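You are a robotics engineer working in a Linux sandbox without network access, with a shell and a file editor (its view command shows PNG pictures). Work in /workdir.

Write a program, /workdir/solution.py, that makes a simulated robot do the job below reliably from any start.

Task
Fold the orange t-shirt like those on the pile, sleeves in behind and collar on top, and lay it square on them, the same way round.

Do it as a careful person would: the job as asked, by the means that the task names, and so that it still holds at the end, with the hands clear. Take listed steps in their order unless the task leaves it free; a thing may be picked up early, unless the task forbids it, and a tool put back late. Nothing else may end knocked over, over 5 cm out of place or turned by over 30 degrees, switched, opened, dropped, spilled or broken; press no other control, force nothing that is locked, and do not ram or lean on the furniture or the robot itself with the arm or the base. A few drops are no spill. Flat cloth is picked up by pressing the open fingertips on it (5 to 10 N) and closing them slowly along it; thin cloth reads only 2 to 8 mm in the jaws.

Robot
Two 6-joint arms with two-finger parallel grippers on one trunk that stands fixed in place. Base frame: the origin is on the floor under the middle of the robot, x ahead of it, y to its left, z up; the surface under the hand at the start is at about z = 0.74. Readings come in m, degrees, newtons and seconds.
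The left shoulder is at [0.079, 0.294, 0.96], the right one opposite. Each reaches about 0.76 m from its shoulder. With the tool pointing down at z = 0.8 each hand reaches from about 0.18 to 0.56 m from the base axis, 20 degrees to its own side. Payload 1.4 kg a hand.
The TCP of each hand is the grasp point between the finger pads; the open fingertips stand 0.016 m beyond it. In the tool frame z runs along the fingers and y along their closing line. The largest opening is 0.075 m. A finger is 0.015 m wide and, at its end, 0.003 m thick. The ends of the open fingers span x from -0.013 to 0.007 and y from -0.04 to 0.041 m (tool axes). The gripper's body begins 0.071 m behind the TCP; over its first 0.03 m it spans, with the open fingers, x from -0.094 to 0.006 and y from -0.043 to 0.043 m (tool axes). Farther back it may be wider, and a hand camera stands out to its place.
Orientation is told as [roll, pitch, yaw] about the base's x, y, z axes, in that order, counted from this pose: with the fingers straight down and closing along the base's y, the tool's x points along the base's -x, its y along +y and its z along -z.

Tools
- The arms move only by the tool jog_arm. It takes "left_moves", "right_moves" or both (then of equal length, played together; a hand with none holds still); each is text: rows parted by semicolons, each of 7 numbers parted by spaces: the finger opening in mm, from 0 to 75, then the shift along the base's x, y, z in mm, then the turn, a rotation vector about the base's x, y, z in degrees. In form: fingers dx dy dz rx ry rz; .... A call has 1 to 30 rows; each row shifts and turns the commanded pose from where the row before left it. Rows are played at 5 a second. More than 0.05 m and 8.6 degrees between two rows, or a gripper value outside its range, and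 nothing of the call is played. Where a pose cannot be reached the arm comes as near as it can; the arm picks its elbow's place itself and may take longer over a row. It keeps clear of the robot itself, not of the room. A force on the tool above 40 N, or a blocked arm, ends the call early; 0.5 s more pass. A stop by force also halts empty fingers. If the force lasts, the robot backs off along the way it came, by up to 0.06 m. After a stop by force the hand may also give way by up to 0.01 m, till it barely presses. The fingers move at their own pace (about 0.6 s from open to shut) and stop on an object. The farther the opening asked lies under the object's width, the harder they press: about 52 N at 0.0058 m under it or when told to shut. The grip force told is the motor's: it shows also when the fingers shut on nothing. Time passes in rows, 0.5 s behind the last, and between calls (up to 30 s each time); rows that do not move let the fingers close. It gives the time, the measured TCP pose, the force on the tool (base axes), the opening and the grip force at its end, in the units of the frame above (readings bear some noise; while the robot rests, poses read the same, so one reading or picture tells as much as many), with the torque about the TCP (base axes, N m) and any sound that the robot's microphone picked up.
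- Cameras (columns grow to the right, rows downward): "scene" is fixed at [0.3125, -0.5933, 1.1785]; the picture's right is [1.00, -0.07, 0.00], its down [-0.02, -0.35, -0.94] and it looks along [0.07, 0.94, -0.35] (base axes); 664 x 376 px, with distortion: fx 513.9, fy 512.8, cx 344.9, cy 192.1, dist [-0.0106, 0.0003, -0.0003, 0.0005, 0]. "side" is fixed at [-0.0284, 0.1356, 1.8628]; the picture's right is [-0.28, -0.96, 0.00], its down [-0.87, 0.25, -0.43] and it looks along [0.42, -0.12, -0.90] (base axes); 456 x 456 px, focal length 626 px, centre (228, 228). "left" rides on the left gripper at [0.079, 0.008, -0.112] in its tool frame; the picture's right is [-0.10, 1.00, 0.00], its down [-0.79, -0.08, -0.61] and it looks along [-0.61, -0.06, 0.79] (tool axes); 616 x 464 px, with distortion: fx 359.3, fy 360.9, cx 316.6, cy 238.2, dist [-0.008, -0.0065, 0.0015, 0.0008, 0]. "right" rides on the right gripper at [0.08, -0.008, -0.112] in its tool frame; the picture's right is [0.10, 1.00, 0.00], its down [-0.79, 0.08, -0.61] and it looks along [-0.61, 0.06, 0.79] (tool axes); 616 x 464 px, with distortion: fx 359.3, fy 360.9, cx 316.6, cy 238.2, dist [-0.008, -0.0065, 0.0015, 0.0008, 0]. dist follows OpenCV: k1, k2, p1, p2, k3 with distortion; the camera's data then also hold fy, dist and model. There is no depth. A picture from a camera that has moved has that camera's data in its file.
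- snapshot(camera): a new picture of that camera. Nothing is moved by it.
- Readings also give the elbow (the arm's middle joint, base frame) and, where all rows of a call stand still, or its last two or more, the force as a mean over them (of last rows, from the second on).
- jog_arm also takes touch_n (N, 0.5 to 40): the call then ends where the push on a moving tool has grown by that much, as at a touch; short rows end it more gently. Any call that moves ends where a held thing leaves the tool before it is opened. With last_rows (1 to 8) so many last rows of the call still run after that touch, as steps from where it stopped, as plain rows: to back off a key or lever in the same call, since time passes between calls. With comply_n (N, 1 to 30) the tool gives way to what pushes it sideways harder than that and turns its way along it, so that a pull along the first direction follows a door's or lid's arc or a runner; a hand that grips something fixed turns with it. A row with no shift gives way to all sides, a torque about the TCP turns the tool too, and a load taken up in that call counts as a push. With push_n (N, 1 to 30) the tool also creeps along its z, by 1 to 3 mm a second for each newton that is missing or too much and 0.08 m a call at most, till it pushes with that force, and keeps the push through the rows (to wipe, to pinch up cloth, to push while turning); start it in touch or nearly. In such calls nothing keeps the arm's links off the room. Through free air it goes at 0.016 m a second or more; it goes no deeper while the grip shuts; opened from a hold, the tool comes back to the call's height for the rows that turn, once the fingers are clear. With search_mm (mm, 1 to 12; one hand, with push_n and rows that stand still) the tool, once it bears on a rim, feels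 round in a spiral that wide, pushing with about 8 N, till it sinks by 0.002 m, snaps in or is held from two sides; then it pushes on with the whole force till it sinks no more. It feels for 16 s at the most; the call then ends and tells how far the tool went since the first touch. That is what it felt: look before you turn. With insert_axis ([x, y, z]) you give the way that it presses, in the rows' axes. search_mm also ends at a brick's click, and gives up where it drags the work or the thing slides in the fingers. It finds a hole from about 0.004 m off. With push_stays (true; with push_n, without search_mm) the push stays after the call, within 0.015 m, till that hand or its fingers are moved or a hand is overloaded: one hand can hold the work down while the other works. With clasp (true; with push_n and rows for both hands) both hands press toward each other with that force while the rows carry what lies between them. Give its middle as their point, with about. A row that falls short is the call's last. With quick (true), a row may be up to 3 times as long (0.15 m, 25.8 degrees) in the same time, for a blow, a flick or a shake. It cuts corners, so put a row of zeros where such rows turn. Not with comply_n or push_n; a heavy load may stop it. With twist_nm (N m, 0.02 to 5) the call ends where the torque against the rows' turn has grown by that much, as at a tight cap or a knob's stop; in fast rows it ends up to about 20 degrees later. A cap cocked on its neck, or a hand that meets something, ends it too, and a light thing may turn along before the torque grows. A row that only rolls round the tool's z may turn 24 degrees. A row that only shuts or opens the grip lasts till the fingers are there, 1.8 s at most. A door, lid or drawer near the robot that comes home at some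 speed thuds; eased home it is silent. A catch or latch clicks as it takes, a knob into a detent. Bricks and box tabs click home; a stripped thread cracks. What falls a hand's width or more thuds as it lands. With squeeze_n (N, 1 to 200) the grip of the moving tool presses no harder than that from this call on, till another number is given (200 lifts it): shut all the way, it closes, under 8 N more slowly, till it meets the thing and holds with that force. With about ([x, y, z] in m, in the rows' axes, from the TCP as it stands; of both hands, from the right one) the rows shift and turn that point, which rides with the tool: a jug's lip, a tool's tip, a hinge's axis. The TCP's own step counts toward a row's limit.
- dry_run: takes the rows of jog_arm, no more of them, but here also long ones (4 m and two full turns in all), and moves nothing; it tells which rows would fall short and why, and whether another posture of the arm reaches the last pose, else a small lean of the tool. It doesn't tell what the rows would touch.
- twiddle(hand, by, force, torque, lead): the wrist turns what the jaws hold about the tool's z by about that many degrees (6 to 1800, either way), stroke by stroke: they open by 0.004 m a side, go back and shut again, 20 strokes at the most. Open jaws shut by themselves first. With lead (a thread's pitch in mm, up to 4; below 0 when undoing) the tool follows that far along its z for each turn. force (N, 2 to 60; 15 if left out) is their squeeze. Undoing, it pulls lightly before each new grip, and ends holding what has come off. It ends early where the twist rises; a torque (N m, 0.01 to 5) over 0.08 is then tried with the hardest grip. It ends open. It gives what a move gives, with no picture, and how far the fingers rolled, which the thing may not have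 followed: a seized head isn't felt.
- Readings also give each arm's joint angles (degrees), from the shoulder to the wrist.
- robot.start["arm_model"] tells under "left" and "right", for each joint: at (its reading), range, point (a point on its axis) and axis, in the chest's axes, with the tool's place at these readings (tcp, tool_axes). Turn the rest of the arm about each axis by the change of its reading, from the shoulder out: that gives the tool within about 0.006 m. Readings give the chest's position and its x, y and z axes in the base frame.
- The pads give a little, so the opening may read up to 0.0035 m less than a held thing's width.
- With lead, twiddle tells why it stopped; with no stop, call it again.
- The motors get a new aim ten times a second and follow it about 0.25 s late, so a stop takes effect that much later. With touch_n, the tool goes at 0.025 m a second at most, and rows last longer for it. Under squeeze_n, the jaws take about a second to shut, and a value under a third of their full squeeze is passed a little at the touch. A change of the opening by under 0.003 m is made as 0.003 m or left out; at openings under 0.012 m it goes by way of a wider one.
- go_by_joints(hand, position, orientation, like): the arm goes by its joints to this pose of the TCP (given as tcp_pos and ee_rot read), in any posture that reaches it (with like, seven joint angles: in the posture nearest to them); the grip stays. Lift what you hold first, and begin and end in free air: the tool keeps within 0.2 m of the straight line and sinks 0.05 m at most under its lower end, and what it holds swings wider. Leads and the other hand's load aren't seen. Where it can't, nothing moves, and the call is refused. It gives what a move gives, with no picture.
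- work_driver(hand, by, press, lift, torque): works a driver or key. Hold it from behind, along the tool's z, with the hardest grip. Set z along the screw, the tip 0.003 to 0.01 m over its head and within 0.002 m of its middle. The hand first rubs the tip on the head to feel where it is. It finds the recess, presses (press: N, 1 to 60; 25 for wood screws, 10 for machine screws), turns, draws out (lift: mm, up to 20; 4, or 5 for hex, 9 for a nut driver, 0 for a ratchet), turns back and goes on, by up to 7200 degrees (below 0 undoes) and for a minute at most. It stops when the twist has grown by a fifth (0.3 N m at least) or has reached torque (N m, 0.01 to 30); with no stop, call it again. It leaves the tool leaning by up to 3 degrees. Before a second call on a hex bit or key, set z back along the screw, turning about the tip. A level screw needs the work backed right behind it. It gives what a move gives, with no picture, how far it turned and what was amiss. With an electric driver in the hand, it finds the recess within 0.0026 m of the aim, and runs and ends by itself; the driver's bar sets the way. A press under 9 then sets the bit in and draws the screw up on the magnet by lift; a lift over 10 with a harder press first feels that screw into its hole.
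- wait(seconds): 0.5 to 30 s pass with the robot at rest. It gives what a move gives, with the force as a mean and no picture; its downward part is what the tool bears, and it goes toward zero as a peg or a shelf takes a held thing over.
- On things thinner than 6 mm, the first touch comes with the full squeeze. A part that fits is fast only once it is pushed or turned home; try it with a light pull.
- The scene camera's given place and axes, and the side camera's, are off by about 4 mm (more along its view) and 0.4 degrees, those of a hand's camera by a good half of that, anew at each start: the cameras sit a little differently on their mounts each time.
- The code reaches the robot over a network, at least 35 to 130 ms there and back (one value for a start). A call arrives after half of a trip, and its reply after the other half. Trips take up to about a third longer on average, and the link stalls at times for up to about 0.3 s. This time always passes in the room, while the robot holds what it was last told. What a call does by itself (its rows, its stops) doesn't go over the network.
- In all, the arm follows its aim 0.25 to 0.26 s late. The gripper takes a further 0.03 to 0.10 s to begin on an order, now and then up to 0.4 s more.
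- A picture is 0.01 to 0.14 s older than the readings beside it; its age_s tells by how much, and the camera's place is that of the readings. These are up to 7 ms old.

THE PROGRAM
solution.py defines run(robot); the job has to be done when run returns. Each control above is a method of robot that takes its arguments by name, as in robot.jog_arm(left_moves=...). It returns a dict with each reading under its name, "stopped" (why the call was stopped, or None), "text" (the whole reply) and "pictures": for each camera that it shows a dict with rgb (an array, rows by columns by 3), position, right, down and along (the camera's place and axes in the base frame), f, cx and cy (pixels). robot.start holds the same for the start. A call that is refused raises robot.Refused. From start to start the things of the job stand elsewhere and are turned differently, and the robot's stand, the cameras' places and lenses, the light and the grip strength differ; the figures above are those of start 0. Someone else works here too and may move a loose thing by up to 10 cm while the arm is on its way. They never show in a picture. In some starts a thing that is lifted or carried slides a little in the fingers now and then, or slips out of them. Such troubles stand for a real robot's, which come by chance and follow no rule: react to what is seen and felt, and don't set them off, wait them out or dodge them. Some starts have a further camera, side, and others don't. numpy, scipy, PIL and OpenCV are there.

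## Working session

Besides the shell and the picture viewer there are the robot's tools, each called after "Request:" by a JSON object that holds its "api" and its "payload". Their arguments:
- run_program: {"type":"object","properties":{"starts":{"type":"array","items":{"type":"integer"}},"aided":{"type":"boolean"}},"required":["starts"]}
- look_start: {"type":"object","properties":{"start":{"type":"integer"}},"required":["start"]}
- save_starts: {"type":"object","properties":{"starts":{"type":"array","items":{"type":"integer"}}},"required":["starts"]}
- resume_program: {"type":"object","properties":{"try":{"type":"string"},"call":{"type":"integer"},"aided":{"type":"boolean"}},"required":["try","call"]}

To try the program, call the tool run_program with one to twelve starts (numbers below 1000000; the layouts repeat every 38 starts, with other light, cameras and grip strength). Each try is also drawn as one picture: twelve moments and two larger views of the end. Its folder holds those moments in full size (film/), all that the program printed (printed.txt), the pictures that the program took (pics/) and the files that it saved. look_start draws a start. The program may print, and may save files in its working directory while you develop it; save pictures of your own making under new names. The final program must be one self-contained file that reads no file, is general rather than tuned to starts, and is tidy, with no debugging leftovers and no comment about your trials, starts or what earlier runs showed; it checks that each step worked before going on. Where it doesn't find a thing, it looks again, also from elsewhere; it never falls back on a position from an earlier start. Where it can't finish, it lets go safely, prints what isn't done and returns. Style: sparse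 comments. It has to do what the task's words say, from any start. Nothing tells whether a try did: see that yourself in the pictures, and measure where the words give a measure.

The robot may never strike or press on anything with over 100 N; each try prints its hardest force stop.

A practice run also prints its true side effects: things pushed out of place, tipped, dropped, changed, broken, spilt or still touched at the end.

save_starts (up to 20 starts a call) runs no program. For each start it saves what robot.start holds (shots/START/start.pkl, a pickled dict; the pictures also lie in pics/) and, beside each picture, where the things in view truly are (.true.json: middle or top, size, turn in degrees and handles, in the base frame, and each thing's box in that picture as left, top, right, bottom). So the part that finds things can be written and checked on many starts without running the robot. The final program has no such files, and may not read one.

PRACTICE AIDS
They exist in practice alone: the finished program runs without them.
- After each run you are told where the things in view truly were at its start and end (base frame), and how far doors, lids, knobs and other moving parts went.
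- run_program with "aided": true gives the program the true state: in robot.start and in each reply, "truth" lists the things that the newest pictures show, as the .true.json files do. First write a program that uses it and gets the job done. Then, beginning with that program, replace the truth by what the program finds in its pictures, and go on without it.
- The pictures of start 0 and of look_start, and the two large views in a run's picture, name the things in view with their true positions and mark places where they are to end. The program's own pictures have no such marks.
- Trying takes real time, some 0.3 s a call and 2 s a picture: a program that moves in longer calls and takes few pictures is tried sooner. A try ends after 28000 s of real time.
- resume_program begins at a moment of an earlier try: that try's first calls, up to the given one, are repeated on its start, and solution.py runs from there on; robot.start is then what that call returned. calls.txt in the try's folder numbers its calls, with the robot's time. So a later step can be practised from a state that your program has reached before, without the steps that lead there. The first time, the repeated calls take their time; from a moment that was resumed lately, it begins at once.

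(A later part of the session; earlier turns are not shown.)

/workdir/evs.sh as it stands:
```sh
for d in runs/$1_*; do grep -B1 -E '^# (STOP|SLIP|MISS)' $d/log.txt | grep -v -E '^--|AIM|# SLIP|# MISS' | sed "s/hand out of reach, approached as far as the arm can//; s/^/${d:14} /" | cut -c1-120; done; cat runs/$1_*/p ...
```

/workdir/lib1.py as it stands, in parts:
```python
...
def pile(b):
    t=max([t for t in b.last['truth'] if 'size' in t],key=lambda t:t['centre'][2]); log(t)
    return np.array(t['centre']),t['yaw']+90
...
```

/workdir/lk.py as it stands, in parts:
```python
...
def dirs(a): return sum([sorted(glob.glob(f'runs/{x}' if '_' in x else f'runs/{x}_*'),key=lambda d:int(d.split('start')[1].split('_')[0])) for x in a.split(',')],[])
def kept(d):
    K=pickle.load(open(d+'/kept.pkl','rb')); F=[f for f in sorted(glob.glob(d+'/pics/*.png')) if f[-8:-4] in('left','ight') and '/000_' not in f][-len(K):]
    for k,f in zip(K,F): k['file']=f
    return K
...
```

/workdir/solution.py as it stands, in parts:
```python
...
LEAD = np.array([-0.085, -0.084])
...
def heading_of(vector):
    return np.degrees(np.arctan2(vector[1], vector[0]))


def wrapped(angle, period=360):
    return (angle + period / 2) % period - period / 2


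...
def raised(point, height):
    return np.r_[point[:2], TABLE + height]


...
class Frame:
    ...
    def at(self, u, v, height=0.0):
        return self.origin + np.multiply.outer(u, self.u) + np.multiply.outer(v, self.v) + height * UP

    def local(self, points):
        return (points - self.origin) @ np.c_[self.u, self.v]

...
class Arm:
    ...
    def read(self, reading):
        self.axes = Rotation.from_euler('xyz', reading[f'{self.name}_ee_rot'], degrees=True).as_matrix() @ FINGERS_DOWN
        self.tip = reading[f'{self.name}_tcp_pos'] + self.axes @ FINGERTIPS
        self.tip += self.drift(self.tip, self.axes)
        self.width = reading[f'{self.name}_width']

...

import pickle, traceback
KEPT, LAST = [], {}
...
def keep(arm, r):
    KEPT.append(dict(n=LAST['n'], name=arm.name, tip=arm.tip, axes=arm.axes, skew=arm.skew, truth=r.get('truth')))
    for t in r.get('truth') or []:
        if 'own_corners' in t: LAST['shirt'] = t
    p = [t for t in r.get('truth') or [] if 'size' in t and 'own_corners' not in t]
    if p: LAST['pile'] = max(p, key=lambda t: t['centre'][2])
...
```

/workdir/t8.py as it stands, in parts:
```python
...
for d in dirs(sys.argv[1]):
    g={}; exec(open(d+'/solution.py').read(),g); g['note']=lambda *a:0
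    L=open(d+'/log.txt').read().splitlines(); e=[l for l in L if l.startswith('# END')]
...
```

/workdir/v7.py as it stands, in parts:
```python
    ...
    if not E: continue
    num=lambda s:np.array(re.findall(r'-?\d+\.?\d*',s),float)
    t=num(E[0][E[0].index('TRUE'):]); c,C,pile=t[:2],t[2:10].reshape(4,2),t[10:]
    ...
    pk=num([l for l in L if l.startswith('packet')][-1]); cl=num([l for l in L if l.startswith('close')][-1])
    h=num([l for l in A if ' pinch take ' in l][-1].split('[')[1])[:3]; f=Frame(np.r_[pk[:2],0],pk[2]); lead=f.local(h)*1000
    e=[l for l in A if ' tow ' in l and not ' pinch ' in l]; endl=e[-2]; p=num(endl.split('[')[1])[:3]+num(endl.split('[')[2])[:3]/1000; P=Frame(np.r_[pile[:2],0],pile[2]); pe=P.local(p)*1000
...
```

View /workdir/tmp/s.png

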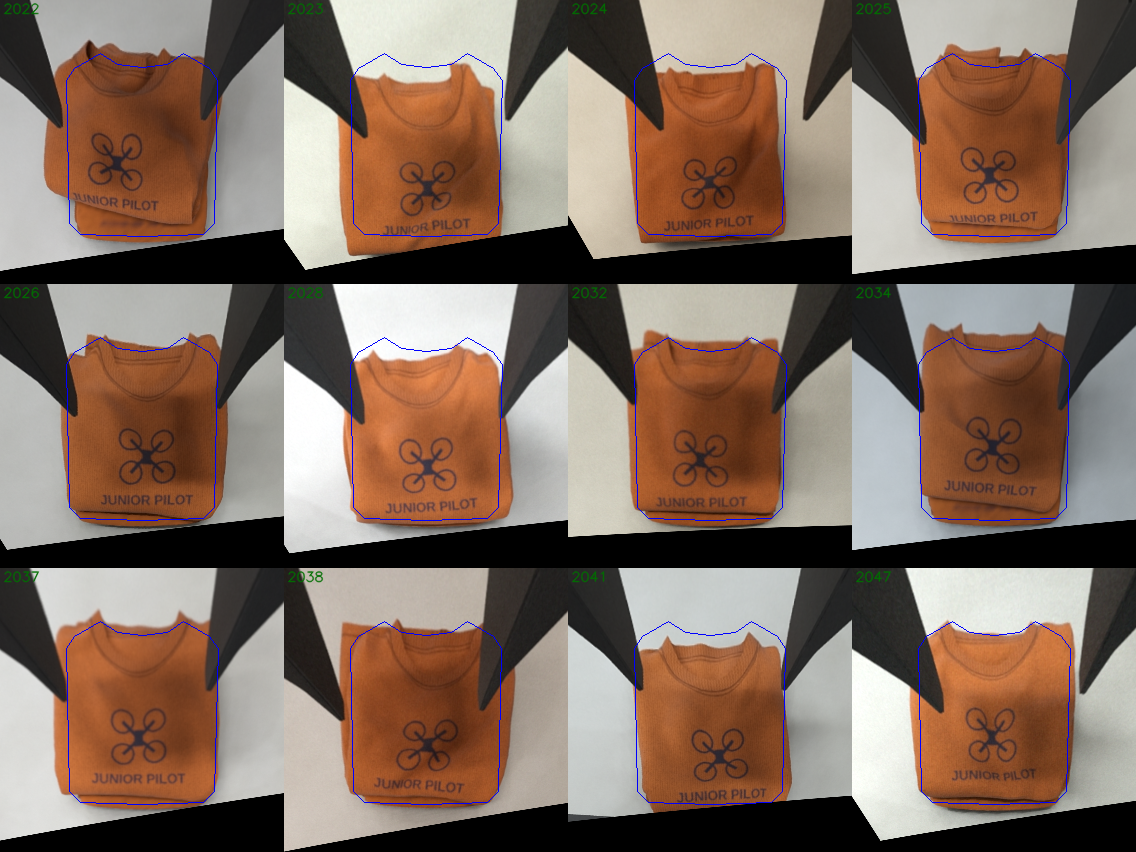

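```bash
cd /workdir && cat > v8.py <<'E'
from lk import *
import re,itertools
from scipy.optimize import least_squares
np.set_printoptions(precision=2,suppress=True,linewidth=200)
num=lambda s:np.array(re.findall(r'-?\d+\.?\d*',s),float)
D=[]
for d in dirs(sys.argv[1]):
    A=open(d+'/log.txt').read().splitlines(); L=[l[2:] for l in A if l.startswith('#')]
    E=[l for l in L if l.startswith('edges')]
    if not E: continue
    g={}; exec(open(d+'/solution.py').read().split('import pickle, traceback')[0],g); F=g['Frame']; LEAD=g['LEAD']
    t=num(E[0][E[0].index('TRUE'):]); c,C,pile=t[:2],t[2:10].reshape(4,2),t[10:]
    near=np.degrees(np.arctan2(C[0,0]-C[1,0],C[1,1]-C[0,1])); side=np.degrees(np.arctan2(*(C[2]+C[3]-C[0]-C[1])[::-1]))
    pk=num([l for l in L if l.startswith('packet')][-1]); cl=num([l for l in L if l.startswith('close')][-1])
    h=raised(num([l for l in A if ' pinch take ' in l][-1].split('[')[1])[:3],0); f=F(np.r_[pk[:2],0],pk[2]); P=F(np.r_[cl[:2],0],cl[2]); W=pk[4]; run=int(d[5:8])
    packet=F(f.origin+h-f.at(*LEAD),f.yaw); sw=wrapped(f.yaw-P.yaw); lu=f.local(h)[0]
    if run<47: goal=P
    elif run==47: goal=F(P.at(-0.007,-0.002-0.6*np.clip(W-0.189,-.02,.02)),P.yaw)
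    elif run==48: goal=F(P.at(np.clip(0.5*lu+0.022+0.00015*sw,-.012,.012),np.clip(0.6*(0.189-W),-.012,.012)-0.002),P.yaw-0.055*sw)
    else: gl=num([l for l in L if l.startswith('goal')][-1]); goal=F(np.r_[gl[:2],0],gl[2])
    class Ar:
        def radius(s,p): return np.linalg.norm(p[...,:2]-[0.06,-0.3],axis=-1)
    places,ways,drops=g['course'](Ar(),packet,goal)
    hd=np.degrees(np.unwrap(np.arctan2(ways[:,1],ways[:,0]))); run_=np.r_[0,np.cumsum(np.linalg.norm(np.diff(drops,axis=0),axis=1))]
    K=kept(d); n=[int(l.split()[0]) for l in A if ' pinch take ' in l][0]; tr=[t for k in K if k['n']<n for t in k['truth'] or [] if 'own_corners' in t][-1]
    D.append(dict(name=d[5:].replace('_start',':'),y=(near+side)/2,c=c,g=wrapped(goal.yaw-pile[2]),lh=heading_of(f.local(h)),lu=lu*1000,lv=f.local(h)[1]*1000,W=W*1000,L=pk[3]*1000,sw=sw,pyaw=pile[2],px=pile[0]*1000,py=pile[1]*1000,
      late=np.interp(run_[-1]-0.15,run_,hd)-hd[-1],len=run_[-1]*1000,pk=pk[2],places=places,ways=ways,goal=F(np.r_[pile[:2],0],pile[2]).local(goal.at(*LEAD))*1000,w=float([l for l in A if ' pinch take ' in l][-1].split()[-1])*1000,
      tlh=wrapped(heading_of(h-tr['centre'])-pk[2]),reach=np.linalg.norm((h-tr['centre'])[:2])*1000))
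pickle.dump(D,open('tmp/D.pkl','wb'))
y=np.array([d['y']-d['g'] for d in D]); print(len(y),'yaw - commanded: mean',y.mean().round(1),'sd',y.std().round(1))
N='lh lu lv W L sw pyaw px py late len pk w g'.split(); X=np.array([[d[n] for n in N] for d in D]); print(dict(zip(N,X.mean(0).round(0).tolist())))
def best(y):
    for k in (1,2,3):
        r=[]
        for S in itertools.combinations(range(len(N)),k):
            M=np.c_[np.ones(len(y)),X[:,S]-X[:,S].mean(0)]; co=np.linalg.lstsq(M,y,rcond=None)[0]; H=np.diag(M@np.linalg.pinv(M)); r.append((float(((y-M@co)/(1-H)).std().round(2)),[N[s] for s in S],co[1:].round(2).tolist()))
        print(' ',*sorted(r)[:3])
best(y)
for i in (0,1):
    z=np.array([d['c'][i]-d['goal'][i]+(1.5*d['y'] if i==0 else -1.5*d['y']) for d in D]); print('centre minus goal corner, unturned',i,z.mean().round(1),z.std().round(1)); best(z)
if len(sys.argv)>2:
    for d in sorted(D,key=lambda d:d['y']-d['g']): print(d['name'].ljust(9),f"{d['y']-d['g']:5.1f}",*[f'{d[n]:5.0f}' for n in N])
E
python3 v8.py 045,046,047,048 1 | awk 'NR<=14 || NR<=22 || NR>=50'
```

```text
45 yaw - commanded: mean 4.0 sd 3.8
{'lh': -141.0, 'lu': -80.0, 'lv': -65.0, 'W': 190.0, 'L': 214.0, 'sw': 99.0, 'pyaw': 2.0, 'px': 432.0, 'py': -454.0, 'late': 26.0, 'len': 667.0, 'pk': 102.0, 'w': 4.0, 'g': -1.0}
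  (3.56, ['px'], [-0.03]) (3.71, ['pk'], [-0.1]) (3.85, ['W'], [-0.09])
  (3.48, ['W', 'px'], [-0.09, -0.03]) (3.51, ['lv', 'px'], [0.13, -0.03]) (3.57, ['px', 'g'], [-0.03, 0.25])
  (3.41, ['pyaw', 'late', 'len'], [-0.26, -0.54, -0.03]) (3.44, ['W', 'px', 'g'], [-0.11, -0.03, 0.33]) (3.47, ['W', 'px', 'pk'], [-0.1, -0.02, -0.07])
centre minus goal corner, unturned 0 82.9 8.7
  (7.28, ['pk'], [-0.38]) (8.25, ['lu'], [-0.59]) (8.35, ['lh'], [-0.73])
  (6.93, ['pk', 'w'], [-0.43, -2.74]) (6.95, ['pyaw', 'pk'], [-0.19, -0.45]) (6.95, ['sw', 'pk'], [0.19, -0.64])
  (6.56, ['lh', 'pk', 'w'], [-0.59, -0.4, -2.94]) (6.65, ['sw', 'pk', 'w'], [0.17, -0.65, -2.34]) (6.66, ['lv', 'pk', 'w'], [0.34, -0.43, -3.16])
centre minus goal corner, unturned 1 83.1 13.8
  (8.99, ['W'], [0.99]) (11.7, ['lv'], [-1.14]) (13.02, ['lh'], [1.37])
  (8.84, ['W', 'w'], [0.96, -2.34]) (8.94, ['W', 'late'], [1.01, 0.39]) (9.0, ['W', 'len'], [1.04, 0.02])
  (8.33, ['W', 'len', 'pk'], [1.07, 0.05, -0.35]) (8.55, ['W', 'late', 'pk'], [0.97, 0.79, -0.29]) (8.61, ['W', 'pk', 'w'], [0.91, -0.23, -3.3])
048:2022   -4.6  -146   -85   -58   181   220   143   -28   480  -455    34   890   114     5    -9
046:4      -2.9  -135   -78   -78   218   202   111     1   450  -441    29   660   112     2    -0
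048:2034   -1.5  -134   -69   -71   185   201   133   -12   416  -551    27   856   122     3    -5
046:32     -1.2  -138   -80   -72   197   209    75    26   429  -522    19   568   102     5     0
046:17     -0.3  -136   -73   -70   205   209    68    27   493  -475    21   577    95     4     0
045:4      -0.2  -137   -81   -77   217   205   113     2   449  -445    29   660   114     5    -1
045:30      0.1  -140   -75   -62   187   220    90    24   462  -417    24   576   116     5     1
048:2026    0.3  -143   -88   -66   187   217   108     2   491  -496    31   724   111     4    -5
047:6       0.8  -144   -82   -60   174   221   130   -24   511  -570    30   913   106     4     1
048:2041    7.1  -146   -86   -57   172   229    88     4   297  -485    25   574    92     4    -4
045:26      8.4  -145   -94   -66   197   234    70     7   381  -429    27   551    76     4    -0
047:0       8.7  -130   -63   -76   187   205   156   -28   419  -393    31   783   131     4     3
046:21      8.9  -141   -80   -65   177   210    85    -8   333  -470    23   664    78     5     0
047:3       9.5  -144   -77   -56   192   213    95     2   403  -506    21   676    98     4     1
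045:21     10.1  -145   -88   -62   187   218    92    -8   333  -470    23   654    85     4     1
048:2023   10.7  -138   -75   -67   179   215    76    19   421  -480    21   599    96     5    -4
047:15     10.7  -151   -82   -45   178   228   130   -21   377  -415    32   706   109     4    -0
045:29     12.1  -142   -79   -60   190   215    82    15   469  -443    23   619    98     4     0
```

```bash
cd /workdir && ls && wc -l src/*.py && grep -n "def " src/e_job.py
```

```text
base.py
build.py
dev.py
ed.py
endv.py
ev.py
evs.sh
fem.py
keys.py
last.py
lib1.py
lk.py
mk.sh
mock.py
mock2.py
old
p.py
pics
runs
sheet.py
sheets.py
shots
solution.py
sq.py
src
src_039
src_045
start0
t1.py
t2.py
t3.py
t4.py
t5.py
t6.py
t7.py
t8.py
tmp
top.py
top1.py
u1.py
u2.py
u3.py
u4.py
u5.py
u6.py
u7.py
v1.py
v2.py
v3.py
v4.py
v5.py
v6.py
v7.py
v8.py
vis0.py
vis1.py
vis2.py
vis3.py
vis4.py
vis5.py
vis6.py
vis7.py
x.py
x1.py
x2.py
x3.py
  134 src/a_geom.py
  185 src/b_vis.py
  191 src/c_arm.py
  150 src/d_moves.py
  335 src/e_job.py
  995 total
1:def course(arm, packet, goal):
11:    def plan(onward, back):
30:    def __init__(self, rig):
34:    def find_shirt(self, views):
48:    def find_pile(self):
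63:    def sight_pile(self):
73:    def pile_side(self):
76:    def cloth(self, middle, height):
83:    def prepare(self):
90:    def place_shirt(self):
102:    def fold_hem(self, arm, corner=None):
113:        def pose(tip, roll, opening=0):
123:    def fold_in(self, arm, corner, end):
132:        def pose(tip, roll, opening=0):
142:    def fold_side(self, arm):
160:    def fold_sides(self):
176:    def fold_half(self):
197:    def bring_over(self, strip, cloth):
222:    def turn_packet(self):
238:    def tow(self, cloth, pile):
242:        def take(corner, way):
245:        def pose(tip, way, tilt=20, opening=0):
281:    def stack(self):
289:    def overhang(self):
303:    def square(self):
320:def run(robot):
```

```bash
cd /workdir && cat src/e_job.py
```

```text
def course(arm, packet, goal):
    """The way of a hand that tows a packet by its point LEAD from the table onto the pile.

    The packet follows like a cart with its axle behind the hand, the nearer the higher the hand is.
    Gives the hand's places and headings, and where the point would come to lie if it were dropped.
    """
    first, last = (toward(frame.yaw + heading_of(LEAD)) for frame in (packet, goal))
    start, end = packet.at(*LEAD) - TRAIL * first, goal.at(*LEAD) - (TRAIL + 0.03) * last
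    share = np.linspace(0, 1, 44)[:, None]

    def plan(onward, back):
        axle = ((1 - share)**3 * start + 3 * share * (1 - share)**2 * (start + onward * first)
                + 3 * share**2 * (1 - share) * (end - back * last) + share**3 * end)
        axle = np.vstack([axle, end + np.outer(shares(6) * 0.03, last)])
        ways = np.gradient(axle, axis=0)
        steps = np.linalg.norm(ways, axis=1)
        ways, run = ways / steps[:, None], np.cumsum(steps) - steps[0]
        stages = [0, 0.05, 0.12, run[-1] - 0.07, run[-1] - 0.02, run[-1]]
        heights = np.interp(run, stages, [0, 0.08, TOW_HEIGHT, TOW_HEIGHT, PILE_TOP + 0.05, PILE_TOP + 0.016])
        places = axle + ways * np.interp(run, stages, TRAIL - np.array([0, 0.025, 0.064, 0.06, 0.02, 0]))[:, None]
        curvature = np.linalg.norm(np.gradient(ways, axis=0), axis=1) / steps * (1 + 0.5 * run / run[-1])
        cost = curvature.max() + 60 * max(0, arm.radius(places).max() - 0.57)
        return cost, places + np.outer(heights, UP), ways, axle + TRAIL * ways

    handles = np.arange(0.06, 0.33, 0.02)
    return min((plan(onward, back) for onward in handles for back in handles), key=lambda choice: choice[0])[1:]


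class Job:
    def __init__(self, rig):
        self.rig = rig
        self.shirt = self.packet = self.pile = self.table_edge = self.packet_width = None

    def find_shirt(self, views):
        guess = self.shirt or Frame(np.array([0.27, 0, 0]), 0)
        for offset in (0, 0.1, -0.1, 0):
            rough = search(views, SHIRT, guess, 0.3, 45) if views else guess
            views = self.rig.survey(rough.at(0.18, 0) if rough else guess.at(0.18, offset))
            rough = search(views, SHIRT, rough or guess, 0.2, 45)
            if rough:
                self.shirt, quality = match(views, SHIRT, rough, calibrate=True)
                note('shirt', self.shirt, quality, [arm.skew for arm in self.rig.arms], error(self.shirt, 'shirt'))  #dev
                if quality > 0.7:
                    return views
            views += self.rig.look_round()
        raise Trouble('the shirt was not found lying flat')

    def find_pile(self):
        guess = self.pile or Frame(np.array([0.42, -0.45, 0]), -10)
        cloth = (self.packet, PILE) if self.packet else (self.shirt, SHIRT)
        for offset in (0, 0, -0.12, 0.12, 0, 0):
            view = self.rig.overlook(guess.at(-0.07, offset), guess.yaw, 0.21)
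            rough = search([view], PILE, Frame(guess.origin, 0), 0.25, 45, cloth)
            if rough:
                pile, quality = match([view], PILE, rough)
                note('pile', pile, quality, error(pile, 'pile'))  #dev
                if quality > 0.8 and np.less(pile.gap(guess), (0.035, 8)).all() and not offset:
                    self.pile = pile
                    return
                guess = pile if quality > 0.6 else rough
        raise Trouble('the pile was not found')

    def sight_pile(self):
        """Find the pile again. Gives its frame as seen from close by, where the arm's own errors cancel."""
        for _ in range(3):
            self.find_pile()
            pile, quality = match([self.rig.overlook(self.pile.at(-0.06, -0.035), self.pile.yaw, 0.1)], PILE, self.pile)
            note('close', pile, quality, error(pile, 'pile'))  #dev
            if quality > 0.6 and np.less(pile.gap(self.pile), (0.03, 6)).all():
                return pile
        raise Trouble('the pile could not be made out from close by')

    def pile_side(self):
        return self.pile.at(*PILE.outline.T)[:, 1].max()

    def cloth(self, middle, height):
        for offset in (0, 0.06, -0.06):
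            points = silhouette(self.rig.survey(middle + [offset, 0, 0]), Frame(middle, 0), height, self.pile)
            if points is not None:
                return points
        raise Trouble('the shirt was lost from sight')

    def prepare(self):
        views = self.find_shirt([View(picture, getattr(self.rig, name, None))
                                 for name, picture in self.rig.robot.start['pictures'].items()])
        self.table_edge = table_edge(views + self.rig.look_round(), self.shirt.at(*SHIRT.outline.T)[:, 0].min())
        self.find_pile()
        self.place_shirt()

    def place_shirt(self):
        """Slide the shirt to where both hands reach all of it."""
        goal = Frame(np.array([max(0.23, self.table_edge + 0.004), max(0, self.pile_side() + 0.262), 0]), 2)
        note('edge', self.table_edge, 'goal', goal)  #dev
        for distance, angle in ((0.012, 3), (0.02, 4), (0.025, 5), (0.03, 6), (0.03, 6)):
            if np.less(self.shirt.gap(goal), (distance, angle)).all():
                return
            drag(self.rig, self.shirt, goal)
            self.shirt = goal
            self.find_shirt([])
        raise Trouble('the shirt could not be slid within reach')

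    def fold_hem(self, arm, corner=None):
        """Lay a corner of the hem onto the shirt's back. False if that corner wasn't got hold of."""
        rig, shirt = self.rig, self.shirt
        corner = shirt.at(*SHIRT.outline[1] * [1, arm.side]) if corner is None else corner
        out, axes = arm.side * shirt.v, pointed(upright(shirt.yaw), -shirt.u, 8)
        rig.make_room(arm)
        held = pinch(rig, arm, corner, out, HEM_GRIP, self.pile, axes, 0.018 * shirt.u)
        if held is None:
            return False
        end = shirt.at(0.018, arm.side * (2 * HALF_WIDTH - 0.138))

        def pose(tip, roll, opening=0):
            rolled = pointed(axes, out, roll)
            return arm.pose(tip, rolled, opening, rolled[:, 1])

        if carry(rig, {arm: [pose(tip, 27 * share - 5) for share, tip in arc(held, end, 0.018, 12)]}):
            rig.play({arm: [pose(end - out * inward + UP * height, roll, 0.024) for inward, height, roll in (
                (0, 0.018, 22), (0, 0.018, 22), (0.008, 0.019, 22), (0.016, 0.02, 22), (0.025, 0.021, 22),
                (0.025, 0.045, 16), (0.025, 0.07, 10))]})
        return True

    def fold_in(self, arm, corner, end):
        """Lay a corner that lies outside the fold line onto the shirt's back."""
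        rig, shirt = self.rig, self.shirt
        out = arm.side * shirt.v
        rig.make_room(arm)
        held = pinch(rig, arm, corner, out, SLEEVE_GRIP, self.pile)
        if held is None:
            return

        def pose(tip, roll, opening=0):
            rolled = pointed(upright(shirt.yaw), out, roll)
            return arm.pose(tip, rolled, opening, rolled[:, 1])

        if carry(rig, {arm: [pose(tip, 20 * share - 5) for share, tip in arc(held, end, 0.025, 20)]}):
            peek(rig, arm)  #dev
            rig.play({arm: [pose(end - out * inward + UP * height, roll, opening) for inward, height, roll, opening in (
                (0.004, 0.025, 13, 0.008), (0.008, 0.025, 12, 0.016), (0.012, 0.025, 10, 0.024), (0.02, 0.023, 8, 0.024),
                (0.03, 0.023, 4, 0.024), (0.038, 0.03, 0, 0.024), (0.035, 0.05, 0, 0.024), (0.02, 0.085, 0, 0.024))]})

    def fold_side(self, arm):
        """Fold in whatever still lies outside the fold line on one side."""
        shirt, out = self.shirt, arm.side * self.shirt.v
        for _ in range(5):
            cloth = self.cloth(shirt.at(0.2, 0), 0.005)
            u, v = (shirt.local(cloth) * [1, arm.side]).T
            note('profile', arm.name, [v[abs(u - a) < 0.01].max(initial=0) for a in (0.02, 0.1, 0.2, 0.3, 0.38)], v.max(), u[v.argmax()])  #dev
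            if v.max() < HALF_WIDTH + 0.035:
                return
            corner = outermost(cloth, out)
            if v[u < 0.06].max(initial=0) > HALF_WIDTH + 0.04:
                self.fold_hem(arm, outermost(cloth[u < 0.1], unit(out - shirt.u)))
            elif v.max() > 0.19:
                self.fold_in(arm, corner, shirt.at(0.336, arm.side * (2 * HALF_WIDTH - 0.225) + 0.004))
            else:
                self.fold_in(arm, corner, corner - out * (2 * (v.max() - HALF_WIDTH) - SLEEVE_GRIP.depth))
        raise Trouble(f'the {arm.name} side could not be folded in')

    def fold_sides(self):
        right, left = self.rig.arms
        for _ in range(3):
            if self.fold_hem(right):
                break
            self.find_shirt([])
            self.place_shirt()
        self.fold_side(right)
        left_half = Shape(SHIRT.outline[:11], SHIRT.heights)
        shirt, quality = match([self.rig.look(right), self.rig.look(left)], left_half, self.shirt)
        note('left half', shirt, quality, shirt.gap(self.shirt))  #dev
        if quality > 0.6:
            self.shirt = shirt
        self.fold_hem(left)
        self.fold_side(left)

    def fold_half(self):
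        """Bring the shoulders over to the hem, which turns the chest and the collar up."""
        rig = self.rig
        middle = self.shirt.at(0.22, 0)
        for attempt in range(5):
            cloth = self.cloth(middle, 0.006)
            frame, size = box(cloth, 0)
            middle = frame.origin
            note('strip', frame, size)  #dev
            if size[0] < 0.3:
                self.packet = Frame(middle, frame.yaw + 180)
                return
            aside = frame.at(0.19, 0)[1]
            if abs(aside) > 0.03 + 0.01 * attempt:
                shove(rig, rig.right if aside < 0 else rig.left, frame.at(0.05, 0), frame.at(0.05, -0.7 * aside), 7)
                continue
            u, v = frame.local(cloth).T
            hem = np.percentile(u[abs(v) < 0.07], 0.5)
            self.bring_over(Frame(frame.at(hem, v[abs(u - hem - 0.05) < 0.03].mean()), frame.yaw), cloth)
        raise Trouble('the shirt could not be folded in half')

    def bring_over(self, strip, cloth):
        rig = self.rig
        rig.travel({arm: arm.pose(strip.at(0.3, arm.side * 0.17, 0.11), upright(strip.yaw - arm.side * 32), 0.03)
                    for arm in rig.arms})
        for arm in rig.arms:
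            out = toward(strip.yaw + arm.side * 58)
            if pinch(rig, arm, outermost(cloth, out), out, SHOULDER_GRIP, self.pile) is None:
                return let_go(rig, *rig.arms)
        # Each hand goes to its mirror image across the fold, or the cloth would slew the lower half round.
        strip = Frame(strip.origin, heading_of(rig.right.tip + rig.left.tip - 2 * strip.origin))
        held = strip.local(np.array([arm.tip for arm in rig.arms]))
        note('held', strip, held)  #dev
        paths, ends = {}, {}
        for arm, (u, v) in zip(rig.arms, held):
            end = strip.at(0.032 + held[:, 0].mean() - u, v + arm.side * 0.004)
            axes = pointed(pointed(upright(strip.yaw - arm.side * 90), -arm.side * strip.v, 26), strip.u, 5)
            paths[arm] = [arm.pose(tip, blend(arm.aim.axes, axes, share), 0)
                          for share, tip in arc(raised(arm.aim.tip, 0), end, 0.028, 26)]
            stroke = strip.u * np.clip(end[0] - TRUNK, 0, 0.04)
            ends[arm] = [Pose(end - stroke * share + UP * height, axes, opening) for share, height, opening in (
                (0.1, 0.028, 0.01), (0.2, 0.028, 0.018), (0.3, 0.028, 0.024), (0.5, 0.024, 0.024),
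                (0.8, 0.024, 0.024), (1, 0.034, 0.024), (1, 0.07, 0.024), (0.5, 0.11, 0.024))]
        if carry(rig, paths):
            rig.play(ends)

    def turn_packet(self):
        """Spin the packet till the corner that it is towed by points ahead and to the right. Gives its points."""
        rig = self.rig
        spot = np.array([max(0.37, self.table_edge + 0.15), max(-0.06, self.pile_side() + 0.2), 0])
        even_arc = 2 * (heading_of(self.pile.origin - spot) - heading_of(LEAD)) - self.pile.yaw
        goal = min((Frame(spot, yaw) for yaw in range(88, 121, 4)),
                   key=lambda frame: abs(frame.yaw - even_arc) + 3000 * max(0, rig.right.radius(frame.at(*LEAD)) - 0.47))
        for _ in range(4):
            shove(rig, rig.right, self.packet.origin, goal.origin, 7, wrapped(goal.yaw - self.packet.yaw) / 0.85)
            cloth = self.cloth(goal.origin, 0.012)
            self.packet, (_, self.packet_width) = box(cloth, goal.yaw)
            note('packet', self.packet, _, self.packet_width, error(self.packet, 'packet'))  #dev
            if np.less(self.packet.gap(goal), (0.05, 22)).all():
                return cloth
        raise Trouble('the folded shirt could not be turned')

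    def tow(self, cloth, pile):
        """Draw the packet onto the pile by a corner of its fold. False if that corner wasn't got hold of."""
        rig, arm = self.rig, self.rig.right

        def take(corner, way):
            return pinch(rig, arm, corner, way, PACKET_GRIP, pile, upright(heading_of(way) + 90))

        def pose(tip, way, tilt=20, opening=0):
            return arm.pose(tip, pointed(upright(heading_of(way) + 90), -way, tilt), opening)

        way = toward(self.packet.yaw + heading_of(LEAD))
        held = take(outermost(cloth, way), way)
        if held is None:
            return False
        packet = Frame(self.packet.origin + held - self.packet.at(*LEAD), self.packet.yaw)
        # The packet lags behind the turn, and where it comes to lie depends on where it is held.
        swing = wrapped(packet.yaw - pile.yaw)
        onward = np.clip(0.5 * self.packet.local(held)[0] + 0.022 + 0.00015 * swing, -0.012, 0.012)
        aside = np.clip(0.6 * (PILE_WIDTH - self.packet_width), -0.012, 0.012) - 0.002
        goal = Frame(pile.at(onward, aside), pile.yaw - 0.055 * swing)
        places, ways, drops = course(arm, packet, goal)
        path, done = list(map(pose, places, ways)), 1
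        for _ in range(4):
            rig.play({arm: path[done:] + path[-1:]}, 0.02)
            done = progress(arm, path)
            if np.linalg.norm(drops[done] - drops[-1]) < 0.025:
                break
            note('SLIP')  #dev
            if not arm.holds():
                on_pile = outside(pile.local(drops[done:done + 1]), PILE.outline)[0] < 0.01
                corner = raised(drops[done] + ways[done] * PACKET_GRIP.depth, PILE_TOP if on_pile else 0)
                if take(corner, ways[done]) is None:
                    raise Trouble('the folded shirt slipped from the hand')
        else:
            raise Trouble('the folded shirt could not be drawn onto the pile')
        rig.settle({arm: places[-1]}, 0.004)
        peek(rig, arm)  #dev
        end, way = arm.aim.tip, ways[-1]
        rig.play({arm: [pose(end + way * onward + UP * height, way, tilt, opening) for onward, height, tilt, opening in (
            (0, 0, 20, 0.012), (0.004, 0.002, 20, 0.022), (0.012, 0.003, 20, 0.026), (0.022, 0.004, 20, 0.026),
            (0.035, 0.006, 14, 0.026), (0.05, 0.02, 8, 0.026), (0.05, 0.05, 0, 0.026), (0.03, 0.09, 0, 0.026))]})
        return True

    def stack(self):
        for _ in range(3):
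            cloth = self.turn_packet()
            self.rig.make_room(self.rig.right)
            if self.tow(cloth, self.sight_pile()):
                return
        raise Trouble('the folded shirt could not be got hold of')

    def overhang(self):
        """How far the shirt juts out at the sides, and how far it lies to the left, near each end of the pile."""
        edges = []
        for side in (1, -1):
            view = self.rig.overlook(self.pile.at(-0.07, side * PILE_WIDTH / 2), self.pile.yaw, 0.2)
            edges.append([view.side_edge(self.pile, u, side) for u in ENDS])
            note('edges', side, edges[-1], stacked())  #dev
        edges = np.array(edges)
        if edges.min() < 0.04:
            raise Trouble('the shirt and the pile are not where they should be')
        # An edge that lies within the pile's outline doesn't show, so it is told from the opposite one.
        left, right = np.where(edges > PILE_WIDTH / 2 + 0.004, edges, np.minimum(edges, self.packet_width - edges[::-1]))
        return edges.max() - PILE_WIDTH / 2, (left - right) / 2

    def square(self):
        """Slide the shirt on the pile while it juts out on one side and sliding helps."""
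        jut, offsets = self.overhang()
        for _ in range(3):
            if jut < 0.011 or abs(offsets).max() < 0.006:
                break
            u = np.average(ENDS, weights=offsets ** 2)
            aside = np.interp(u, ENDS, offsets)
            start = self.pile.at(u, np.clip(aside - np.copysign(0.03, aside), -0.04, 0.04), PILE_TOP + 0.006)
            shove(self.rig, self.rig.right, start, start - self.pile.v * (aside + np.copysign(0.008, aside)), 12)
            before, (jut, offsets) = jut, self.overhang()
            if jut > before - 0.003:
                break
        if jut > 0.025:
            raise Trouble('the shirt still juts out over the pile')


def run(robot):
    rig = Rig(robot)
    job = Job(rig)
    steps = [(job.prepare, 'bringing the shirt within reach'), (job.fold_sides, 'folding the sleeves in'),
             (job.fold_half, 'folding the shirt in half'), (job.stack, 'laying it on the pile'),
             (job.square, 'squaring it with the pile')]
    steps = staged(job, steps)  #dev
    try:
        while steps:
            steps[0][0]()
            steps.pop(0)
    except (Trouble, robot.Refused) as trouble:
        print(f'Stopped, because {trouble}. Not done: ' + ', '.join(name for _, name in steps))
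        let_go(rig, *rig.arms)
    inspect(job)  #dev
    rig.park(*rig.arms)
```

```bash
cd /workdir && cat src/a_geom.py src/b_vis.py
```

```text
"""Fold the t-shirt like those on the pile and lay it on them.

The shirt lies back up. Its sides are folded in, its shoulders are brought over to the hem,
and the packet is turned round on the table and towed onto the pile by one corner.
Lengths are in m and angles in degrees; u runs from hem to collar and v to the left of it.
"""
import re
from collections import namedtuple
from itertools import product

import cv2
import numpy as np
from scipy.optimize import least_squares
from scipy.spatial.transform import Rotation

TABLE = 0.74
UP = np.array([0.0, 0.0, 1.0])
FINGERS_DOWN = np.diag([-1.0, 1.0, -1.0])
FINGERTIPS = np.array([-0.003, 0.0, 0.016])
WRIST_LEVER = 0.206
CAMERA = np.array([0.082, 0.0, -0.128])

Pose = namedtuple('Pose', 'tip axes opening')
Shape = namedtuple('Shape', 'outline heights')
Grip = namedtuple('Grip', 'depth gap tilt thickness')


class Trouble(Exception):
    """A step that could not be done."""


def mirrored(half):
    half = np.array(half)
    return np.vstack([half, half[-2::-1] * [1, -1]])


SHIRT = Shape(mirrored([(0, 0), (0, 0.1665), (0.265, 0.168), (0.25, 0.203), (0.34, 0.26), (0.38, 0.195),
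                        (0.405, 0.142), (0.44, 0.067), (0.453, 0.053), (0.44, 0.03), (0.435, 0)]), [0.003])
PILE = Shape(mirrored([(-0.113, 0), (-0.111, 0.074), (-0.098, 0.087), (0.074, 0.091), (0.088, 0.081),
                       (0.106, 0.05), (0.093, 0.03), (0.09, 0)]), [0.01, 0.032])
PILE_TOP = 0.042
PILE_WIDTH = 0.189
TRUNK = 0.224
ENDS = np.array([-0.06, 0.05])
HALF_WIDTH = 0.086
TRAIL = 0.18
TOW_HEIGHT = 0.14
LEAD = np.array([-0.085, -0.084])
HEM_GRIP = Grip(0.025, 0.005, 3, 0.005)
SLEEVE_GRIP = Grip(0.022, 0.006, 5, 0.005)
SHOULDER_GRIP = Grip(0.026, 0.006, 5, 0.018)
PACKET_GRIP = Grip(0.028, 0.008, 15, 0.022)


def unit(vector):
    return vector / np.linalg.norm(vector)


def turn(axis, angle):
    return Rotation.from_rotvec(unit(axis) * angle, degrees=True).as_matrix()


def toward(heading):
    return turn(UP, heading)[:, 0]


def heading_of(vector):
    return np.degrees(np.arctan2(vector[1], vector[0]))


def wrapped(angle, period=360):
    return (angle + period / 2) % period - period / 2


def flat(vector):
    return vector * [1, 1, 0]


def raised(point, height):
    return np.r_[point[:2], TABLE + height]


def upright(yaw):
    return turn(UP, yaw) @ FINGERS_DOWN


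def pointed(axes, direction, angle):
    """The tool's axes with the fingertips swung toward a level direction."""
    return turn(np.cross(direction, UP), angle) @ axes


def blend(first, second, share):
    step = Rotation.from_matrix(second @ first.T).as_rotvec()
    return Rotation.from_rotvec(step * share).as_matrix() @ first


def shares(count):
    return np.arange(1, count + 1) / count


def bow(share):
    """Height profile, from 0 over 1 to 0, along which cloth is carried over its fold."""
    return (1.03 - np.hypot(2 * share - 1, 0.25)) / 0.78


def outside(points, outline):
    """Signed distance of points from a polyline that has the inside on its right."""
    start, run = outline[:-1], np.diff(outline, axis=0)
    offset = points[:, None] - start
    offset -= np.clip((offset * run).sum(2) / (run * run).sum(1), 0, 1)[..., None] * run
    distance = np.linalg.norm(offset, axis=2)
    left = run[:, 0] * offset[..., 1] - run[:, 1] * offset[..., 0]
    nearest = (distance - 1e-4 * np.abs(left) / np.linalg.norm(run, axis=1)).argmin(1)
    rows = np.arange(len(points))
    return distance[rows, nearest] * np.sign(left[rows, nearest])


class Frame:
    """A place and a direction on the table."""

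    def __init__(self, origin, yaw):
        self.origin, self.yaw = raised(origin, 0), yaw
        self.u, self.v = toward(yaw), toward(yaw + 90)

    def at(self, u, v, height=0.0):
        return self.origin + np.multiply.outer(u, self.u) + np.multiply.outer(v, self.v) + height * UP

    def local(self, points):
        return (points - self.origin) @ np.c_[self.u, self.v]

    def gap(self, other):
        return np.linalg.norm(self.origin - other.origin), abs(wrapped(self.yaw - other.yaw))


class View:
    """A picture, sorted into orange cloth, bare ground and dark parts that may hide cloth."""

    def __init__(self, picture, arm=None):
        self.arm, self.rgb = arm, picture['rgb']
        self.place = np.array(picture['position']) + (arm.drift(arm.tip, arm.axes) if arm else 0)
        self.axes = np.array([picture['right'], picture['down'], picture['along']])
        self.lens = np.array([[picture['f'], 0, picture['cx']], [0, picture.get('fy', picture['f']), picture['cy']],
                              [0, 0, 1]], float)
        self.distortion = np.array(picture.get('dist', np.zeros(5)), float)
        self.pivot, self.hinges = (arm.tip, arm.hinges()) if arm else (self.place, np.eye(3))

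        red, green, blue = cv2.split(cv2.GaussianBlur(self.rgb, (0, 0), 0.8).astype(float))
        orange = (red - blue > 0.4 * (red + 10)) & (red > 1.25 * green) & (red > 45)
        self.cloth = cv2.morphologyEx(orange.astype(np.uint8), cv2.MORPH_OPEN, np.ones((3, 3)))
        dark = (red < 0.45 * np.percentile(red, 80)) & ~orange
        dark = cv2.dilate(cv2.morphologyEx(dark.astype(np.uint8), cv2.MORPH_OPEN, np.ones((5, 5))), np.ones((11, 11)))
        dark[:3] = dark[-3:] = dark[:, :3] = dark[:, -3:] = 1
        self.label = np.where(self.cloth, 1, np.where(dark, 0, -1)).astype(np.float32)
        contours = cv2.findContours(self.cloth, cv2.RETR_EXTERNAL, cv2.CHAIN_APPROX_NONE)[0]
        rim = np.vstack([np.zeros((1, 2), int)] + [contour[::5, 0] for contour in contours if len(contour) > 60])
        self.rim = self.rays(rim[dark[rim[:, 1], rim[:, 0]] == 0])

    def rays(self, pixels):
        if not len(pixels):
            return np.zeros((0, 3))
        plane = cv2.undistortPoints(pixels.astype(float)[:, None], self.lens, self.distortion)[:, 0]
        return np.c_[plane, np.ones(len(plane))]

    def camera(self, skew=None):
        """Place and axes of the camera, with the arm's skew taken as a turn about its fingertips."""
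        if skew is None:
            skew = self.arm.skew if self.arm else np.zeros(3)
        swing = Rotation.from_rotvec(skew @ self.hinges, degrees=True).as_matrix()
        return self.pivot + swing @ (self.place - self.pivot), self.axes @ swing.T

    def ground(self, rays, height, skew=None, shift=0):
        place, axes = self.camera(skew)
        place, rays = place + shift, rays @ axes
        return place + rays * ((TABLE + height - place[2]) / np.minimum(rays[:, 2], -0.01))[:, None]

    def sample(self, image, points):
        """The image's values where the points of a grid appear, 0 outside the picture."""
        place, axes = self.camera()
        x, y, depth = np.moveaxis((points - place) @ axes.T, -1, 0)
        x, y = x / np.maximum(depth, 1e-3), y / np.maximum(depth, 1e-3)
        k1, k2, p1, p2, k3 = self.distortion
        r2 = np.minimum(x * x + y * y, 2)
        radial = 1 + r2 * (k1 + r2 * (k2 + r2 * k3))
        column = self.lens[0, 0] * (x * radial + 2 * p1 * x * y + p2 * (r2 + 2 * x * x)) + self.lens[0, 2]
        row = self.lens[1, 1] * (y * radial + 2 * p2 * x * y + p1 * (r2 + 2 * y * y)) + self.lens[1, 2]
        column[(depth < 0.02) | (r2 >= 2)] = -9
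        return cv2.remap(image, column.astype(np.float32), row.astype(np.float32), cv2.INTER_LINEAR)

    def corner(self, guess, direction, thickness, pile):
        """The shirt's outermost point in a direction, near a guess; None where no such point shows."""
        radius, grid = 0.05, np.arange(-0.05, 0.05, 0.001)
        points = Frame(guess, 0).at(*np.meshgrid(grid, grid), thickness / 2)
        mask = (self.sample(self.label, points) > 0.5) & (np.hypot(*np.meshgrid(grid, grid)) < radius)
        mask[mask] = outside(pile.local(points[mask]), PILE.outline) > 0.012
        count, patches = cv2.connectedComponents(mask.astype(np.uint8))
        sizes = np.bincount(patches[mask], minlength=count)
        if sizes.max() < 150:
            return None
        found = outermost(points[patches == sizes.argmax()], direction)
        if (found - guess) @ direction > radius - 0.015:
            return None
        # The corner's height is unknown, so the guess decides where on the line of sight it lies.
        sight = found - self.camera()[0]
        sight = flat(sight) / sight[2]
        return raised(found + sight * np.clip((guess - found) @ sight / (sight @ sight), -thickness / 2, thickness / 2), 0)

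    def side_edge(self, frame, u, side):
        """How far out to one side of a frame the cloth reaches at the height of the pile."""
        us, vs = np.meshgrid(u + np.arange(-0.03, 0.031, 0.004), np.arange(0, 0.2, 0.001))
        cloth = self.sample(self.label, frame.at(us, side * vs, PILE_TOP)) > 0.5
        return np.percentile((cloth * vs).max(0), 60)


def search(views, shape, guess, distance, angle, avoid=None):
    """The rough frame of a shape near a guess, or None."""
    cell, size = 0.01, int((distance + 0.55) / 0.01)
    grid = np.arange(-size, size + 1) * cell
    points = Frame(guess.origin, 0).at(*np.meshgrid(grid, grid, indexing='ij'), shape.heights[-1])
    seen = np.clip(sum(view.sample(view.label, points) for view in views), -1, 1)
    if avoid is not None:
        frame, other = avoid
        seen[outside(frame.local(points.reshape(-1, 3)), other.outline).reshape(seen.shape) < 0.02] = -0.3
    best = (0.3, None)
    for yaw in guess.yaw + np.arange(-angle, angle + 1, 3):
        inside = np.zeros((111, 111), np.uint8)
        corners = Frame(np.zeros(3), yaw).at(*shape.outline.T)[:, 1::-1] / cell + 55
        cv2.fillPoly(inside, [np.round(corners).astype(np.int32)], 1)
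        weight = 2.0 * inside - cv2.dilate(inside, np.ones((7, 7)))
        score = cv2.matchTemplate(seen, weight.astype(np.float32), cv2.TM_CCORR) / np.abs(weight).sum()
        row, column = np.unravel_index(score.argmax(), score.shape)
        if score.max() > best[0]:
            best = (score.max(), Frame(points[row + 55, column + 55], yaw))
    return best[1]


def match(views, shape, guess, calibrate=False):
    """Fit a shape's outline to the cloth's rim. Gives its frame and the share of the rim near it that fits."""
    arms = list(dict.fromkeys(view.arm for view in views))
    doubt = np.r_[0.3, 0.3, 60, np.repeat([3 if calibrate else arm.doubt for arm in arms], 3),
                  [0.005, 0.005, 0.003] * len(views)]

    def unpack(x):
        x = (x * doubt).reshape(-1, 3)
        frame = Frame(guess.origin + x[0], guess.yaw + x[0, 2])
        return frame, {arm: arm.skew + x[1 + n] for n, arm in enumerate(arms)}, x[1 + len(arms):]

    def misfits(x, rims):
        frame, skews, shifts = unpack(x)
        return [np.min([outside(frame.local(view.ground(rim, height, skews[view.arm], shift)), shape.outline)
                        for height in shape.heights], axis=0) for view, rim, shift in zip(views, rims, shifts)]

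    x, rims = np.zeros(len(doubt)), [view.rim for view in views]
    for gate in (0.045, 0.02, 0.008):
        near = [rim[np.abs(misfit) < gate] for rim, misfit in zip(rims, misfits(x, rims))]
        x = least_squares(lambda x: np.r_[np.arcsinh(np.concatenate(misfits(x, near)) / (gate / 4)) * 0.6, x],
                          x, max_nfev=12).x
    frame, skews, _ = unpack(x)
    misfit = np.abs(np.concatenate(misfits(x, rims)))
    quality = (misfit < 0.004).sum() / max((misfit < 0.025).sum(), 60)
    if calibrate and quality > 0.8:
        for arm in arms:
            arm.skew, arm.doubt = skews[arm], 1.0
    return frame, quality


def silhouette(views, frame, height, pile):
    """The cloth round a frame's origin as points in u and v; each hand's picture rules on its own side."""
    cell = 0.002
    u, v = np.meshgrid(np.arange(-0.32, 0.32, cell), np.arange(-0.32, 0.32, cell), indexing='ij')
    points = frame.at(u, v, height)
    right, left = (view.sample(view.label, points) for view in views)
    own, other = np.where(points[..., 1] < frame.origin[1], [right, left], [left, right])
    cloth, ground = own > 0, (own < 0) | ((own == 0) & (other < 0))
    to_cloth, to_ground = (cv2.distanceTransform((~part).astype(np.uint8), cv2.DIST_L2, 3) for part in (cloth, ground))
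    mask = (to_cloth < np.minimum(to_ground, 0.06 / cell)).astype(np.uint8)
    rim = frame.local(pile.at(*(PILE.outline * 1.15).T))
    cv2.fillPoly(mask, [np.round((rim[:, ::-1] + 0.32) / cell).astype(np.int32)], 0)
    mask = cv2.morphologyEx(mask, cv2.MORPH_OPEN, np.ones((3, 3)))
    count, patches = cv2.connectedComponents(mask)
    central = np.bincount(patches[np.hypot(u, v) < 0.16], minlength=count + 1)[1:]
    if central.max() * cell ** 2 < 0.01:
        return None
    patch = (patches == central.argmax() + 1).astype(np.uint8)
    cv2.drawContours(patch, cv2.findContours(patch, cv2.RETR_EXTERNAL, cv2.CHAIN_APPROX_NONE)[0], -1, 1, -1)
    return frame.at(u[patch > 0], v[patch > 0])


def box(points, yaw):
    """The frame at the middle of the smallest rectangle round the points, and its length and width."""
    def limits(angle):
        return np.percentile(Frame(np.zeros(3), angle).local(points), [1.5, 98.5], axis=0)

    yaw = min(yaw + np.arange(-40, 40.1, 0.5), key=lambda angle: np.ptp(limits(angle), axis=0).prod())
    return Frame(Frame(np.zeros(3), yaw).at(*limits(yaw).mean(0)), yaw), np.ptp(limits(yaw), axis=0) / 0.97


def outermost(points, direction):
    reach = points @ direction
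    found = points[reach > reach.max() - 0.003].mean(0)
    return found + direction * (reach.max() - found @ direction)


def table_edge(views, hem):
    """The x of the table's near edge: the first long, straight drop in brightness before the hem."""
    xs, ys = np.arange(hem, 0.12, -0.002), np.arange(-0.28, 0.29, 0.01)
    steps = np.zeros(len(xs) - 6)
    for view in views:
        shade = np.log(cv2.GaussianBlur(view.rgb, (0, 0), 1).astype(np.float32) + 8)
        for slope in np.arange(-0.042, 0.043, 0.014):
            points = Frame(np.zeros(3), 0).at(xs[:, None] + slope * ys, ys + 0 * xs[:, None])
            label, level = view.sample(view.label, points), view.sample(shade, points)
            usable = (label[:-6] < -0.9) & (label[6:] < 0.1) & (level[6:].min(2) > 2)
            change = (level[1:-5] - level[5:-1]).mean(2)
            for row in np.flatnonzero(usable.sum(1) >= 15):
                steps[row] = max(steps[row], np.percentile(change[row, usable[row]], 25))
    found = np.flatnonzero(steps > 0.06)
    return max(xs[found[0] + 5], hem - 0.075) if len(found) else hem - 0.02
```

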